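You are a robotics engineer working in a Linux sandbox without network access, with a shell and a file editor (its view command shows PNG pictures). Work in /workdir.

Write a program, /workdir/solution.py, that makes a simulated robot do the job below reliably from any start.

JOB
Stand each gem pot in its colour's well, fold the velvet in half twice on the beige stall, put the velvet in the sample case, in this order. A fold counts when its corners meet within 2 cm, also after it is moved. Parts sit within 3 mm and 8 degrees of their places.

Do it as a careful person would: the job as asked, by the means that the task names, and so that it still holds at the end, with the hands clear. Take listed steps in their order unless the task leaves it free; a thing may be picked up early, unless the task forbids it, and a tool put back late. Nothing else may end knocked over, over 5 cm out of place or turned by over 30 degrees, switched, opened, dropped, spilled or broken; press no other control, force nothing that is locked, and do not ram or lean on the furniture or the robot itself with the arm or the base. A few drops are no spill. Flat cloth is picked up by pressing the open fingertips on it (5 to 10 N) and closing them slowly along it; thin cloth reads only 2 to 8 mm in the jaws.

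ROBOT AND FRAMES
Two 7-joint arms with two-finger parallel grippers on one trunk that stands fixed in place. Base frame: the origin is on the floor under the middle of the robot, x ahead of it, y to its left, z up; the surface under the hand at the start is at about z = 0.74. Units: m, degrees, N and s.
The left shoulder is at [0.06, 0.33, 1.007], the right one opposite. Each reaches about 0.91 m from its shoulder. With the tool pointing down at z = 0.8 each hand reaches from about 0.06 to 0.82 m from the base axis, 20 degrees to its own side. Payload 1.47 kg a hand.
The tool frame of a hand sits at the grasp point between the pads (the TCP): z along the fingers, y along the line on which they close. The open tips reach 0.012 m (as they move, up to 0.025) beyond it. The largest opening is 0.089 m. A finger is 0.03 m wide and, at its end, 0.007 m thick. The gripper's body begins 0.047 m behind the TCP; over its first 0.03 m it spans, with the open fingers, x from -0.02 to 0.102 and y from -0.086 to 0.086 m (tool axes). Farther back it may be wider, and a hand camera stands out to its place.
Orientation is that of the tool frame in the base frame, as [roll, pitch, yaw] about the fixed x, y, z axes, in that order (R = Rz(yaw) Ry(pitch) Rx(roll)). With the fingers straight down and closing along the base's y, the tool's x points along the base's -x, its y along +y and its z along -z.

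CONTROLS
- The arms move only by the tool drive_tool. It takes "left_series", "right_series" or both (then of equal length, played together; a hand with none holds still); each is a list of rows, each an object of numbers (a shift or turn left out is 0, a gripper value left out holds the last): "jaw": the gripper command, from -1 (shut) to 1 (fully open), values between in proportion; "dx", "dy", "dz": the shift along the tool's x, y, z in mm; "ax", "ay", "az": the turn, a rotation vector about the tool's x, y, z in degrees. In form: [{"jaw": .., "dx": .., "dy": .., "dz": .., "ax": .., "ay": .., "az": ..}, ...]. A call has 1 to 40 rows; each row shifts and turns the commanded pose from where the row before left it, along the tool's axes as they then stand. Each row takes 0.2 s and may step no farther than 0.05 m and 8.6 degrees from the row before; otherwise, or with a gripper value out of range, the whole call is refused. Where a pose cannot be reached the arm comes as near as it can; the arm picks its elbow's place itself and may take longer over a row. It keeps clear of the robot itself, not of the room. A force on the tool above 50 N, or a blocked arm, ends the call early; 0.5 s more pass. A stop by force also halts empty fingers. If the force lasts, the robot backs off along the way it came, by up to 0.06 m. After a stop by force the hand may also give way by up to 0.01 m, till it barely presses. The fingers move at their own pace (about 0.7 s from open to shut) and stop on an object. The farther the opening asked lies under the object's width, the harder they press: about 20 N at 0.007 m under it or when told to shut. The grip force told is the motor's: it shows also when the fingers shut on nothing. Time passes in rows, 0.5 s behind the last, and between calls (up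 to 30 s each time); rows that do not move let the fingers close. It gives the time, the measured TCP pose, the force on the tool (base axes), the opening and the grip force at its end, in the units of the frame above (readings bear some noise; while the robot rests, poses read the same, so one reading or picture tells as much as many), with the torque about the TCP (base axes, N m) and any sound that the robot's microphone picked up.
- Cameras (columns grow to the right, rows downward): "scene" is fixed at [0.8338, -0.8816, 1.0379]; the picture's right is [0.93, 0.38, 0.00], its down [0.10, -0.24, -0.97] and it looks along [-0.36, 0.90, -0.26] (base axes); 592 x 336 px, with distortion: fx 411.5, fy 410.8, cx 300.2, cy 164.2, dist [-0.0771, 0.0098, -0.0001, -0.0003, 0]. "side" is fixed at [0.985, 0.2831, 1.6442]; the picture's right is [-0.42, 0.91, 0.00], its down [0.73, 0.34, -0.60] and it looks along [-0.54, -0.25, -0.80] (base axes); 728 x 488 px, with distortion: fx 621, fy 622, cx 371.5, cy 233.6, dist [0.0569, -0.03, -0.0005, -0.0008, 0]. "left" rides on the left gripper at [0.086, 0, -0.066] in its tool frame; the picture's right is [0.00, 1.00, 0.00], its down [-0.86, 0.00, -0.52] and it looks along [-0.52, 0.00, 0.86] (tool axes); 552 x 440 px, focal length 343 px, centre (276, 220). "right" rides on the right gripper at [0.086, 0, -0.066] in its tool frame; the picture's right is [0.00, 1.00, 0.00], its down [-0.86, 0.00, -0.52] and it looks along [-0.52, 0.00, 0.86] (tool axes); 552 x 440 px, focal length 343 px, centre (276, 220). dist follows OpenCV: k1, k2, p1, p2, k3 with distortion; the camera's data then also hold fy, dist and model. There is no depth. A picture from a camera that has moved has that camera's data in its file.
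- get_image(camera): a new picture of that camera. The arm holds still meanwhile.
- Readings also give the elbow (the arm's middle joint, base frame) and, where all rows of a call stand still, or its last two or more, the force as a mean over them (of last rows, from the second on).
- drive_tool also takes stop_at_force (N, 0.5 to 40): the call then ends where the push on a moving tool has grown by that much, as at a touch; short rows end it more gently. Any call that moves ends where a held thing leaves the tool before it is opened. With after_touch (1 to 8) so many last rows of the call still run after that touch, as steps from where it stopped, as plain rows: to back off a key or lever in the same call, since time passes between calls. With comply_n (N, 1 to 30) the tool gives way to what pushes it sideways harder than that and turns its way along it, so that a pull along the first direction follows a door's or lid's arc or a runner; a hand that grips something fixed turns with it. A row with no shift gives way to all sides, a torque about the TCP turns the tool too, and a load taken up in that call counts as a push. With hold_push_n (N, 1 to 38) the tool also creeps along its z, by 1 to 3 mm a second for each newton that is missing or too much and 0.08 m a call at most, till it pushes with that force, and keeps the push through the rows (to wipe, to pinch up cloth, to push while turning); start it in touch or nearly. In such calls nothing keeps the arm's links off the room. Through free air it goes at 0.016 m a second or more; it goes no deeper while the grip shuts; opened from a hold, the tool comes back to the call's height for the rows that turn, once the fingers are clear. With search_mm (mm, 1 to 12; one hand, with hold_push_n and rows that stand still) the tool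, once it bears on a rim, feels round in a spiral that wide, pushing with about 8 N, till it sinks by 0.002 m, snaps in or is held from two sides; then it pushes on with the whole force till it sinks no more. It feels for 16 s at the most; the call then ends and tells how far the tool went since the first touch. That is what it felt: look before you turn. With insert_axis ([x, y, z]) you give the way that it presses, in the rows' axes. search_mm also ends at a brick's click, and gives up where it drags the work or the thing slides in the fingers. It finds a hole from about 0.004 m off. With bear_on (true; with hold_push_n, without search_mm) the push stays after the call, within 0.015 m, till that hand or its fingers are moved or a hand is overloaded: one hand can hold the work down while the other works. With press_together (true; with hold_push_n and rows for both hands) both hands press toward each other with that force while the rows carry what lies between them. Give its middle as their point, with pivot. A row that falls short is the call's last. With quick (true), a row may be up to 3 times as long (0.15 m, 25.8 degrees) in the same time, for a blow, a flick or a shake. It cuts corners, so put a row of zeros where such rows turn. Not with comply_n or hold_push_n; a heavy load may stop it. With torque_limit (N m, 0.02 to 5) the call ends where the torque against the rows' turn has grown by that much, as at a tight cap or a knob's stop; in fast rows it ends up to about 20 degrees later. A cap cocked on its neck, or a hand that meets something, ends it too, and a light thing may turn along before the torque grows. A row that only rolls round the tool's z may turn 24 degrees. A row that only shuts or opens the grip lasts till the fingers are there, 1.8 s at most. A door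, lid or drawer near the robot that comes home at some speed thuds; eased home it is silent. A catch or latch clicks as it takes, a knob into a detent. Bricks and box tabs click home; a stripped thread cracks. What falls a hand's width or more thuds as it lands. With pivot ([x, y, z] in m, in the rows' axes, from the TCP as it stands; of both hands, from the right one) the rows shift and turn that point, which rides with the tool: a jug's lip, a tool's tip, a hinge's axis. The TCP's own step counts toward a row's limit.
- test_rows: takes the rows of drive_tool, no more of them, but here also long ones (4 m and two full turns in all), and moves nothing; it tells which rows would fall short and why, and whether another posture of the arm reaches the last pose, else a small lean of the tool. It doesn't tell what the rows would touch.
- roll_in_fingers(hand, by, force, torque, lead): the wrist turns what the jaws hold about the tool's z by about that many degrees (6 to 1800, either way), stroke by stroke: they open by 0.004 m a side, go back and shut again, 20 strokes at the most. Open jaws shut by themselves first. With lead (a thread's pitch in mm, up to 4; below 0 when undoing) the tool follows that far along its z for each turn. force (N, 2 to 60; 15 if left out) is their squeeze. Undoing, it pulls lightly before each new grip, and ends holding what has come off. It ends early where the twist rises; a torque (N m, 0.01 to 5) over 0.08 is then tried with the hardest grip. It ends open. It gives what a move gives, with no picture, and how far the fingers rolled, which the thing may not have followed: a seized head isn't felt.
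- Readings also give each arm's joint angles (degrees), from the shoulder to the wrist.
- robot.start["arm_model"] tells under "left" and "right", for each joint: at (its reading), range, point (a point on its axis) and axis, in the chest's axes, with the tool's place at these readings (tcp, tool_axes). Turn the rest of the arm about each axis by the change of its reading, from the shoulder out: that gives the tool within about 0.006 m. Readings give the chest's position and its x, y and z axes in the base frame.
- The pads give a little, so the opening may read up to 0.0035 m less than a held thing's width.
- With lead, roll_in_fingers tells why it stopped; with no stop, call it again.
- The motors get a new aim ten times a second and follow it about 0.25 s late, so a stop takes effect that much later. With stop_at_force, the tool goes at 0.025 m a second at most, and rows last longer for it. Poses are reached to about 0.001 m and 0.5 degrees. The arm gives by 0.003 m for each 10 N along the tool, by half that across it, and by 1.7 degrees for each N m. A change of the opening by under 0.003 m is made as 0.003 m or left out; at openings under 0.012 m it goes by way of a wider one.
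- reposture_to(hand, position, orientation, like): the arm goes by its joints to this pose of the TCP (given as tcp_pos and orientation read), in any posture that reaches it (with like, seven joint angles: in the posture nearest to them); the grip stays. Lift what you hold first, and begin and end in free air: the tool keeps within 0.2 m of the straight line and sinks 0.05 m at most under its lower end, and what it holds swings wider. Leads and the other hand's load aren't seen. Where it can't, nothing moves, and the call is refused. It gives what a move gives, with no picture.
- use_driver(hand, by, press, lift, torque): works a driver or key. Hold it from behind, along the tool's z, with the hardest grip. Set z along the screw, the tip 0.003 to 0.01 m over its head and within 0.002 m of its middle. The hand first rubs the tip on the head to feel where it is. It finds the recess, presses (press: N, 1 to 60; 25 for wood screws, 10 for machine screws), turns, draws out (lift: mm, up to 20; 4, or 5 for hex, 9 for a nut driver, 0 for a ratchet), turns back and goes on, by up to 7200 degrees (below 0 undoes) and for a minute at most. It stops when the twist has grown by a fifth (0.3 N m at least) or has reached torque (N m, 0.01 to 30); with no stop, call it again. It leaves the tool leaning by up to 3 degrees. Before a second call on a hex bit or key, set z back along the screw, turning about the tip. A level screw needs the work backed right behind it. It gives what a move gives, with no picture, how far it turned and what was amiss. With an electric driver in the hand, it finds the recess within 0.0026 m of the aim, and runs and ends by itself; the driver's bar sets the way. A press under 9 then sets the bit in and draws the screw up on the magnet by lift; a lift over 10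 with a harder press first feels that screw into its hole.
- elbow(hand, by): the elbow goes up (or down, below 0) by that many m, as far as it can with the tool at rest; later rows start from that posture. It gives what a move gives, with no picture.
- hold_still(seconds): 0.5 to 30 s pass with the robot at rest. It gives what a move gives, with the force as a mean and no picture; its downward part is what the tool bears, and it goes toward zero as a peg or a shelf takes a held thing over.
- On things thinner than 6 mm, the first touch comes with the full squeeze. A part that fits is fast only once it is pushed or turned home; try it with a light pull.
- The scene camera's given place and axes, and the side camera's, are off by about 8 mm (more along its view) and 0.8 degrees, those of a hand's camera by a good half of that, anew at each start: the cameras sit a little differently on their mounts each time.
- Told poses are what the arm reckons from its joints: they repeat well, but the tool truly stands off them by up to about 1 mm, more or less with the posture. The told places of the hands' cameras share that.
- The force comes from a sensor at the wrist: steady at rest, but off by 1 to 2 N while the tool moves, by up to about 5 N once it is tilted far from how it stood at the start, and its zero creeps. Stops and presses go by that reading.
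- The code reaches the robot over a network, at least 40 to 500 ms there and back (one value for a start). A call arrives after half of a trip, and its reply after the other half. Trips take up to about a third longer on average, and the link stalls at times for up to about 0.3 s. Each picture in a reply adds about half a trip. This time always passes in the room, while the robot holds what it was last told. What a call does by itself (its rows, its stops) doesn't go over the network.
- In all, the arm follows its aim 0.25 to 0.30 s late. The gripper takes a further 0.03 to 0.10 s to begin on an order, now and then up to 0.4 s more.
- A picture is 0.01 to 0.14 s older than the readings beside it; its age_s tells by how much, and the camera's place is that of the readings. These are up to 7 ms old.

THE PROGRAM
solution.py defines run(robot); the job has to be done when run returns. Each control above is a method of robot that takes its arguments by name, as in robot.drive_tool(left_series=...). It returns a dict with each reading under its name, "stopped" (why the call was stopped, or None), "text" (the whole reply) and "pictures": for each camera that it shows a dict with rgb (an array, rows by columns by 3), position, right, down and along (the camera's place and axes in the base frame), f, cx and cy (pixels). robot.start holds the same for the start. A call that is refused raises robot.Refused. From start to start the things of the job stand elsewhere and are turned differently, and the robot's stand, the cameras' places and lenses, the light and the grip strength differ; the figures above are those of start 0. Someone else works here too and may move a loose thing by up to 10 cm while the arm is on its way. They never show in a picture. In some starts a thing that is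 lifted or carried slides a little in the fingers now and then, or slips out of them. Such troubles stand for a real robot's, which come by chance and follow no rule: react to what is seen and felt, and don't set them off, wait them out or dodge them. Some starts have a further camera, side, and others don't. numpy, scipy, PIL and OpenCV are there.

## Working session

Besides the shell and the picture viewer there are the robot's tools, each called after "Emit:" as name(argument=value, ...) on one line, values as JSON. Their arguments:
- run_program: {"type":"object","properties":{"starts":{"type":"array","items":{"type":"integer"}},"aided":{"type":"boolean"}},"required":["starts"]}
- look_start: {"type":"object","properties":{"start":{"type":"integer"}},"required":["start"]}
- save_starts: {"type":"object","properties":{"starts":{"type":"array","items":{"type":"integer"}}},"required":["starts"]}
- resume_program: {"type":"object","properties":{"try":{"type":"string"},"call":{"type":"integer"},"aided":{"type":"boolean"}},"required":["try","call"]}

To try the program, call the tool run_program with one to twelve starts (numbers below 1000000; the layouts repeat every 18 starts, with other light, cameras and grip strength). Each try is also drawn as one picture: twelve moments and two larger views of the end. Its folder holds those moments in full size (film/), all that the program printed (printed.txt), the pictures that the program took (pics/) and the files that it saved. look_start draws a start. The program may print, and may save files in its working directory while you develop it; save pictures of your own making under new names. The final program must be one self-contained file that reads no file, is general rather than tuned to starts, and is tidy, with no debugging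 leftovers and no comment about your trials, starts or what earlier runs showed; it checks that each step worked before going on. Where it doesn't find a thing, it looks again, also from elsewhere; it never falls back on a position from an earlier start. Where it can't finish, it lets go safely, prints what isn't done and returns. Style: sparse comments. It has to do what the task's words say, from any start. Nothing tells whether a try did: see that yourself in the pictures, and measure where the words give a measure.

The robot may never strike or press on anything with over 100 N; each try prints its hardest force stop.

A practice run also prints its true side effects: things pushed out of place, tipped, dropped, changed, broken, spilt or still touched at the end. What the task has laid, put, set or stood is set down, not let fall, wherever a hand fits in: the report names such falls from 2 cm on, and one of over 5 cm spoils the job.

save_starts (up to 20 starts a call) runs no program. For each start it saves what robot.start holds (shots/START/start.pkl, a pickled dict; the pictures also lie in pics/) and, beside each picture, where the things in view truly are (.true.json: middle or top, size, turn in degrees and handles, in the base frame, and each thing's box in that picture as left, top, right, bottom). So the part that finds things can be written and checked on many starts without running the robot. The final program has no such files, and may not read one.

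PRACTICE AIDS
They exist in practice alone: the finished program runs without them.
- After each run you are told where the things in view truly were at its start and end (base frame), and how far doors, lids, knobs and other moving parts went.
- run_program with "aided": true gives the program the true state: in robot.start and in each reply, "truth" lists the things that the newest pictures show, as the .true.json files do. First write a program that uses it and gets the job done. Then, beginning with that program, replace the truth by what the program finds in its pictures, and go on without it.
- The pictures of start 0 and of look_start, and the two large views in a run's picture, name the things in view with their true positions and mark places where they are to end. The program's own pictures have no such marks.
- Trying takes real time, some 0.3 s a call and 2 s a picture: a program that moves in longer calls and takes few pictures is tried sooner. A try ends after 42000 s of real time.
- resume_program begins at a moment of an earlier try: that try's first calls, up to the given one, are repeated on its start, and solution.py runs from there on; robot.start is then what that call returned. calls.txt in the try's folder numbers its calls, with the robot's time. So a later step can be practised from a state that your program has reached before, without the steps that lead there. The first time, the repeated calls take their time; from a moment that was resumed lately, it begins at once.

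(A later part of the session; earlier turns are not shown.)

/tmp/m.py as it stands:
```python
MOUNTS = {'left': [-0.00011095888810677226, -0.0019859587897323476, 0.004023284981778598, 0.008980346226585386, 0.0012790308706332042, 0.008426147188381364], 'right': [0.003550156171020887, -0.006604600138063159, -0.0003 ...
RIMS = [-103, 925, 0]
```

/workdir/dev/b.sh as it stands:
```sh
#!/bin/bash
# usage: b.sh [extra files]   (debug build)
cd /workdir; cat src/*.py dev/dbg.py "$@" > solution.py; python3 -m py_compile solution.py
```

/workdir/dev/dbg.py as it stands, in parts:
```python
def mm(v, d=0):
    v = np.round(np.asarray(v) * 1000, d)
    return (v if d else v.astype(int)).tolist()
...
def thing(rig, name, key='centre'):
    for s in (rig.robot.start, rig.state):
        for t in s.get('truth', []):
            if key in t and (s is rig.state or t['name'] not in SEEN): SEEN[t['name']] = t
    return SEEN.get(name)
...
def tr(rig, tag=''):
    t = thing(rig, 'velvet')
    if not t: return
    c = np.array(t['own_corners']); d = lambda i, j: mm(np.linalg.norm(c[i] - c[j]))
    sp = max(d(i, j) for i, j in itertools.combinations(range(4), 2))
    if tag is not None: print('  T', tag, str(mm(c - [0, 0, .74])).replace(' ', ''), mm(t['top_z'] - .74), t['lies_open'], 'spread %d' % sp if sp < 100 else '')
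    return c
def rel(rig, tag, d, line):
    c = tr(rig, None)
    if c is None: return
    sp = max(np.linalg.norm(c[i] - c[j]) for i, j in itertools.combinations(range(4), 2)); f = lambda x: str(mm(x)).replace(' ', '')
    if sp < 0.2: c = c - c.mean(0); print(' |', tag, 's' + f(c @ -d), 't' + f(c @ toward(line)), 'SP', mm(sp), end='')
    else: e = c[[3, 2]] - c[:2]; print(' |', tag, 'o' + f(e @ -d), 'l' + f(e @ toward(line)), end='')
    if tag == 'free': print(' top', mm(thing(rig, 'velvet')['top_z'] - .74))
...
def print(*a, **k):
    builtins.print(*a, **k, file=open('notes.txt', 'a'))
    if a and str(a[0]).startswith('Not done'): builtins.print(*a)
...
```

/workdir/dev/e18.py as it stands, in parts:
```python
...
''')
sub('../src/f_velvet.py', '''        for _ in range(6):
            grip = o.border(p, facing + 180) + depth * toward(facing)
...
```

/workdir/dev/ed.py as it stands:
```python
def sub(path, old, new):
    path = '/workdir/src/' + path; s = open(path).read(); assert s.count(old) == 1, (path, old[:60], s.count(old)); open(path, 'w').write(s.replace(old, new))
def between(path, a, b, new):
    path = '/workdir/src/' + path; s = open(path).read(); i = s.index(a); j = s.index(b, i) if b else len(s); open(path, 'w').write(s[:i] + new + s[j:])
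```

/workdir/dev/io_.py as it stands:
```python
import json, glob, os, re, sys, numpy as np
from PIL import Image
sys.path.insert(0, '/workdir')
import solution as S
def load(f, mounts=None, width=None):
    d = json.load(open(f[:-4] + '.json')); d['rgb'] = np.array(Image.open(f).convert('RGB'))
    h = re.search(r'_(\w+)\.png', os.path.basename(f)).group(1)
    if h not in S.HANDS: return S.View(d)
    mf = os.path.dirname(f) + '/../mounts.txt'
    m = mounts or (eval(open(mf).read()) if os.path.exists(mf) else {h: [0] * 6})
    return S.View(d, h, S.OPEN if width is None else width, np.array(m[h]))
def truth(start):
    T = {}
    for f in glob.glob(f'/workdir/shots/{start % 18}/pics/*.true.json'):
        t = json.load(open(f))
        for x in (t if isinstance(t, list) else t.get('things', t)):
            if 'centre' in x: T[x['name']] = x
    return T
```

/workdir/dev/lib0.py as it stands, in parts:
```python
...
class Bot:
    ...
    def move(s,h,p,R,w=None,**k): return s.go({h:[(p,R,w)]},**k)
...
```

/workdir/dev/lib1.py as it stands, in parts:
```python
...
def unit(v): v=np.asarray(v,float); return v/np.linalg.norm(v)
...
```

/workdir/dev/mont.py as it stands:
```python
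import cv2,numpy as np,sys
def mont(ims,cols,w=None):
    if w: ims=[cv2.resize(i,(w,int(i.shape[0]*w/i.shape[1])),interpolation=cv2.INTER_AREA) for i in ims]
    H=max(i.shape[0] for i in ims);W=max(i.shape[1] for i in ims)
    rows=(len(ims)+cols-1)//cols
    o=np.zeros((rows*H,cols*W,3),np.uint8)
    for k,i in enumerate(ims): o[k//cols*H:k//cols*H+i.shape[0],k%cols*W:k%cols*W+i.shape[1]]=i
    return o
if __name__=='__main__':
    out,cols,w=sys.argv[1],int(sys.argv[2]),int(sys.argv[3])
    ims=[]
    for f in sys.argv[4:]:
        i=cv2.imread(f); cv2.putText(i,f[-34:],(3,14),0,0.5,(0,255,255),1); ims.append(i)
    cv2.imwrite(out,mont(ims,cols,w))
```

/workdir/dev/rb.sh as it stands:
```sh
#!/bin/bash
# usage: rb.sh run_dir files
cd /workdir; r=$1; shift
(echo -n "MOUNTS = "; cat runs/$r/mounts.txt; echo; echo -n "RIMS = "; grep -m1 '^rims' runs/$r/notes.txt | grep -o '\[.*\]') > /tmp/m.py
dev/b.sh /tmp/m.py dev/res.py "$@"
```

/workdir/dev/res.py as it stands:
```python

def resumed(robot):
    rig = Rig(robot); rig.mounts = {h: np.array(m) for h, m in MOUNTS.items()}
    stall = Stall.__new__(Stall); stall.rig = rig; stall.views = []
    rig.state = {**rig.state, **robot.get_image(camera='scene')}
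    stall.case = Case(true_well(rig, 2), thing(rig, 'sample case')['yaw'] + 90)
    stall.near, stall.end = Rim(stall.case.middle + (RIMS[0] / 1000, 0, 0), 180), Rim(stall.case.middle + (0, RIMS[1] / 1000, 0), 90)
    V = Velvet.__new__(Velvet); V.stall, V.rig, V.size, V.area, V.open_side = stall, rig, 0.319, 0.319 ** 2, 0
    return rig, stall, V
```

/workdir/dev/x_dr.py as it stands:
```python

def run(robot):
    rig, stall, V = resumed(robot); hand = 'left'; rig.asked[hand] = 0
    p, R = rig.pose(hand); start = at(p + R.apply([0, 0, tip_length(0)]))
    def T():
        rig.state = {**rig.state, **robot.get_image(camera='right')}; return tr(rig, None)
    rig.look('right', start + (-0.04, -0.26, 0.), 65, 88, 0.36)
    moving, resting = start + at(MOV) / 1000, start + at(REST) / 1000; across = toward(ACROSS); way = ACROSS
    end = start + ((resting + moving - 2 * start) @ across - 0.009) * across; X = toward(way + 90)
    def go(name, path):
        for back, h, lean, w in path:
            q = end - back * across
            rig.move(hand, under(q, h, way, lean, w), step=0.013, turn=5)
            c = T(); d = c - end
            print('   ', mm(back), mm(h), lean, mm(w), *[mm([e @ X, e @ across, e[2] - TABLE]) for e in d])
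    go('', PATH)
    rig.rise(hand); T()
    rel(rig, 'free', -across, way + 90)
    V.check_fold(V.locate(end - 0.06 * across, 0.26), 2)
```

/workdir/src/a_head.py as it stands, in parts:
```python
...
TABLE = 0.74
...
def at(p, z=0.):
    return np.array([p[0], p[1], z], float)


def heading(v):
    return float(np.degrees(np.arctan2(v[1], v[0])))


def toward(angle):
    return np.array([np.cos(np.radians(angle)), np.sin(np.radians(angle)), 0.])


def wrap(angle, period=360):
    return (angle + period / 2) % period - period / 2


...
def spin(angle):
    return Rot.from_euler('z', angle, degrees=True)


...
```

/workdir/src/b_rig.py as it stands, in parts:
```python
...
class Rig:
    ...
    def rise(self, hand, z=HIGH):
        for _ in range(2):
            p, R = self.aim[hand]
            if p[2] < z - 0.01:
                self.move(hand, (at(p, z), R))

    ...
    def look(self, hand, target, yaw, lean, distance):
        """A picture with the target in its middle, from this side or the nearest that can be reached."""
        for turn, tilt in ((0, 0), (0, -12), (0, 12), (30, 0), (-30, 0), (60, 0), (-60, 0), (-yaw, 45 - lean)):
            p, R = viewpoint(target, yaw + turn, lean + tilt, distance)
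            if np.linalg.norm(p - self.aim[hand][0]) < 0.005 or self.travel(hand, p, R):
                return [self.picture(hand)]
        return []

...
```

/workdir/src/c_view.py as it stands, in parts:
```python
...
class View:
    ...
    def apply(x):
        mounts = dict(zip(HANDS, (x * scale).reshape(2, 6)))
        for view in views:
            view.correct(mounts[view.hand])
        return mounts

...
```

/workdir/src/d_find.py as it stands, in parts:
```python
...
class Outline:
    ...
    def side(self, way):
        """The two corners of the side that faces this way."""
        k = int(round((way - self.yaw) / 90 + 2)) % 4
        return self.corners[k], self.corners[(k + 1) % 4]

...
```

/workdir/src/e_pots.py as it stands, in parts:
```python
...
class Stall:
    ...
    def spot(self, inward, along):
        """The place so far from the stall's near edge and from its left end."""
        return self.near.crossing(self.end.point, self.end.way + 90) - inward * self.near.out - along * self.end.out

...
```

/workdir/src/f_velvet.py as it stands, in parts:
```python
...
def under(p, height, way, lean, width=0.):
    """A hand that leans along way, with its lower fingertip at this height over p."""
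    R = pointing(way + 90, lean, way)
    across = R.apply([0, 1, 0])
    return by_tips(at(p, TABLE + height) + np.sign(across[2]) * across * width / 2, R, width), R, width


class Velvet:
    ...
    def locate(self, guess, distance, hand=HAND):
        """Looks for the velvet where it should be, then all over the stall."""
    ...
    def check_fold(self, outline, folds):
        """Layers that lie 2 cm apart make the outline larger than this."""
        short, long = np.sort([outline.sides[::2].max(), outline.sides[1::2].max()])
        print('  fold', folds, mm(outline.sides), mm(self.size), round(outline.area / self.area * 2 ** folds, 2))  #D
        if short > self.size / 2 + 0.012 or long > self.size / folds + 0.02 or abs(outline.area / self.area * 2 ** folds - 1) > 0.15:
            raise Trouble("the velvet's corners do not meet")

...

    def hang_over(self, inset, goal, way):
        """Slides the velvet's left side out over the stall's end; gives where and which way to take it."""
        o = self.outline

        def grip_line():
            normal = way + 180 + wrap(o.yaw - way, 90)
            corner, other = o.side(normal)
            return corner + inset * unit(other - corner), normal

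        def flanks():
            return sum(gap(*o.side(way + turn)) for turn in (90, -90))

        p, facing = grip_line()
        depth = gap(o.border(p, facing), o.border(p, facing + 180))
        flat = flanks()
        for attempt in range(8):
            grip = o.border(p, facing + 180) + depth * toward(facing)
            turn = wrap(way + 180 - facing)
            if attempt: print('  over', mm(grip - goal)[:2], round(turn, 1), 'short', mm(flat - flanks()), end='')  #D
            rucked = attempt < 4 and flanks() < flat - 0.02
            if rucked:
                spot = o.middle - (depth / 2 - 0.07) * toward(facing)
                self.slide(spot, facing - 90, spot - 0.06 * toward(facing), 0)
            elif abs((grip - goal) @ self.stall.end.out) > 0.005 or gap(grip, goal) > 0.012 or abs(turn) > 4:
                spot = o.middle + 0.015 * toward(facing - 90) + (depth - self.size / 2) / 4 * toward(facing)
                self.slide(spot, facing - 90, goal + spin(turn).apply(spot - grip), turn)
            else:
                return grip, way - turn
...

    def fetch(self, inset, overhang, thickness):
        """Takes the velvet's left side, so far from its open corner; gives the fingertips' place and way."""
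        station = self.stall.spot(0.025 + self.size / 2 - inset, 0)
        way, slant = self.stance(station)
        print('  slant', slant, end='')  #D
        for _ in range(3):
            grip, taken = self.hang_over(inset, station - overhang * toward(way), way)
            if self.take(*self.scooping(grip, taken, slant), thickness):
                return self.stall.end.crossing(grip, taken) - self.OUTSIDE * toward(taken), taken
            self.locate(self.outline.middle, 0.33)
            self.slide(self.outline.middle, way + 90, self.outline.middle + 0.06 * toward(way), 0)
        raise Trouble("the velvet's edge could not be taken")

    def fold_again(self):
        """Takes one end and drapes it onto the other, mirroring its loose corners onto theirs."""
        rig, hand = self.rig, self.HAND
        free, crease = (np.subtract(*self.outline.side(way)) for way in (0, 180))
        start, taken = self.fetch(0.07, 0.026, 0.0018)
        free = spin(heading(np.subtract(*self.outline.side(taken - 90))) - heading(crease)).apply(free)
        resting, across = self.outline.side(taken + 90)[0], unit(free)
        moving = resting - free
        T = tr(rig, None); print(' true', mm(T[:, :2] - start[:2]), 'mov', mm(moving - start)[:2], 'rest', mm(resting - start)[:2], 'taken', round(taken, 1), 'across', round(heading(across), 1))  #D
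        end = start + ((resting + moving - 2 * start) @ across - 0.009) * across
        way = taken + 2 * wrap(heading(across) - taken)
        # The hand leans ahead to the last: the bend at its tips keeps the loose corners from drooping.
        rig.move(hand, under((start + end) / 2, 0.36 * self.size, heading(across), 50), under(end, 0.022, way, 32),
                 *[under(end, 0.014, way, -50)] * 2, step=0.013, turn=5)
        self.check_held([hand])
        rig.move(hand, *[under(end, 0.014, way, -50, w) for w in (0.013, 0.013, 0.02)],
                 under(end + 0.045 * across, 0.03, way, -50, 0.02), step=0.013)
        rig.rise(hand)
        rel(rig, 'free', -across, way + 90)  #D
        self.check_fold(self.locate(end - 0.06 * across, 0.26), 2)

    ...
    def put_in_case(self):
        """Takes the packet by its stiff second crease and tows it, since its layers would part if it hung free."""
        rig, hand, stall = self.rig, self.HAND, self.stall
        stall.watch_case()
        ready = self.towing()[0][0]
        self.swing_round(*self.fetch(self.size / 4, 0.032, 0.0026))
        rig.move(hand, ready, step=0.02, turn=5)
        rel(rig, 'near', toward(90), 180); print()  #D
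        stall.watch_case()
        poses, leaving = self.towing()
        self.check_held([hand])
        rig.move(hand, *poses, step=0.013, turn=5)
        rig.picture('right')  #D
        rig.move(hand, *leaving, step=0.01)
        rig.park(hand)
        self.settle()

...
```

View /tmp/m.png

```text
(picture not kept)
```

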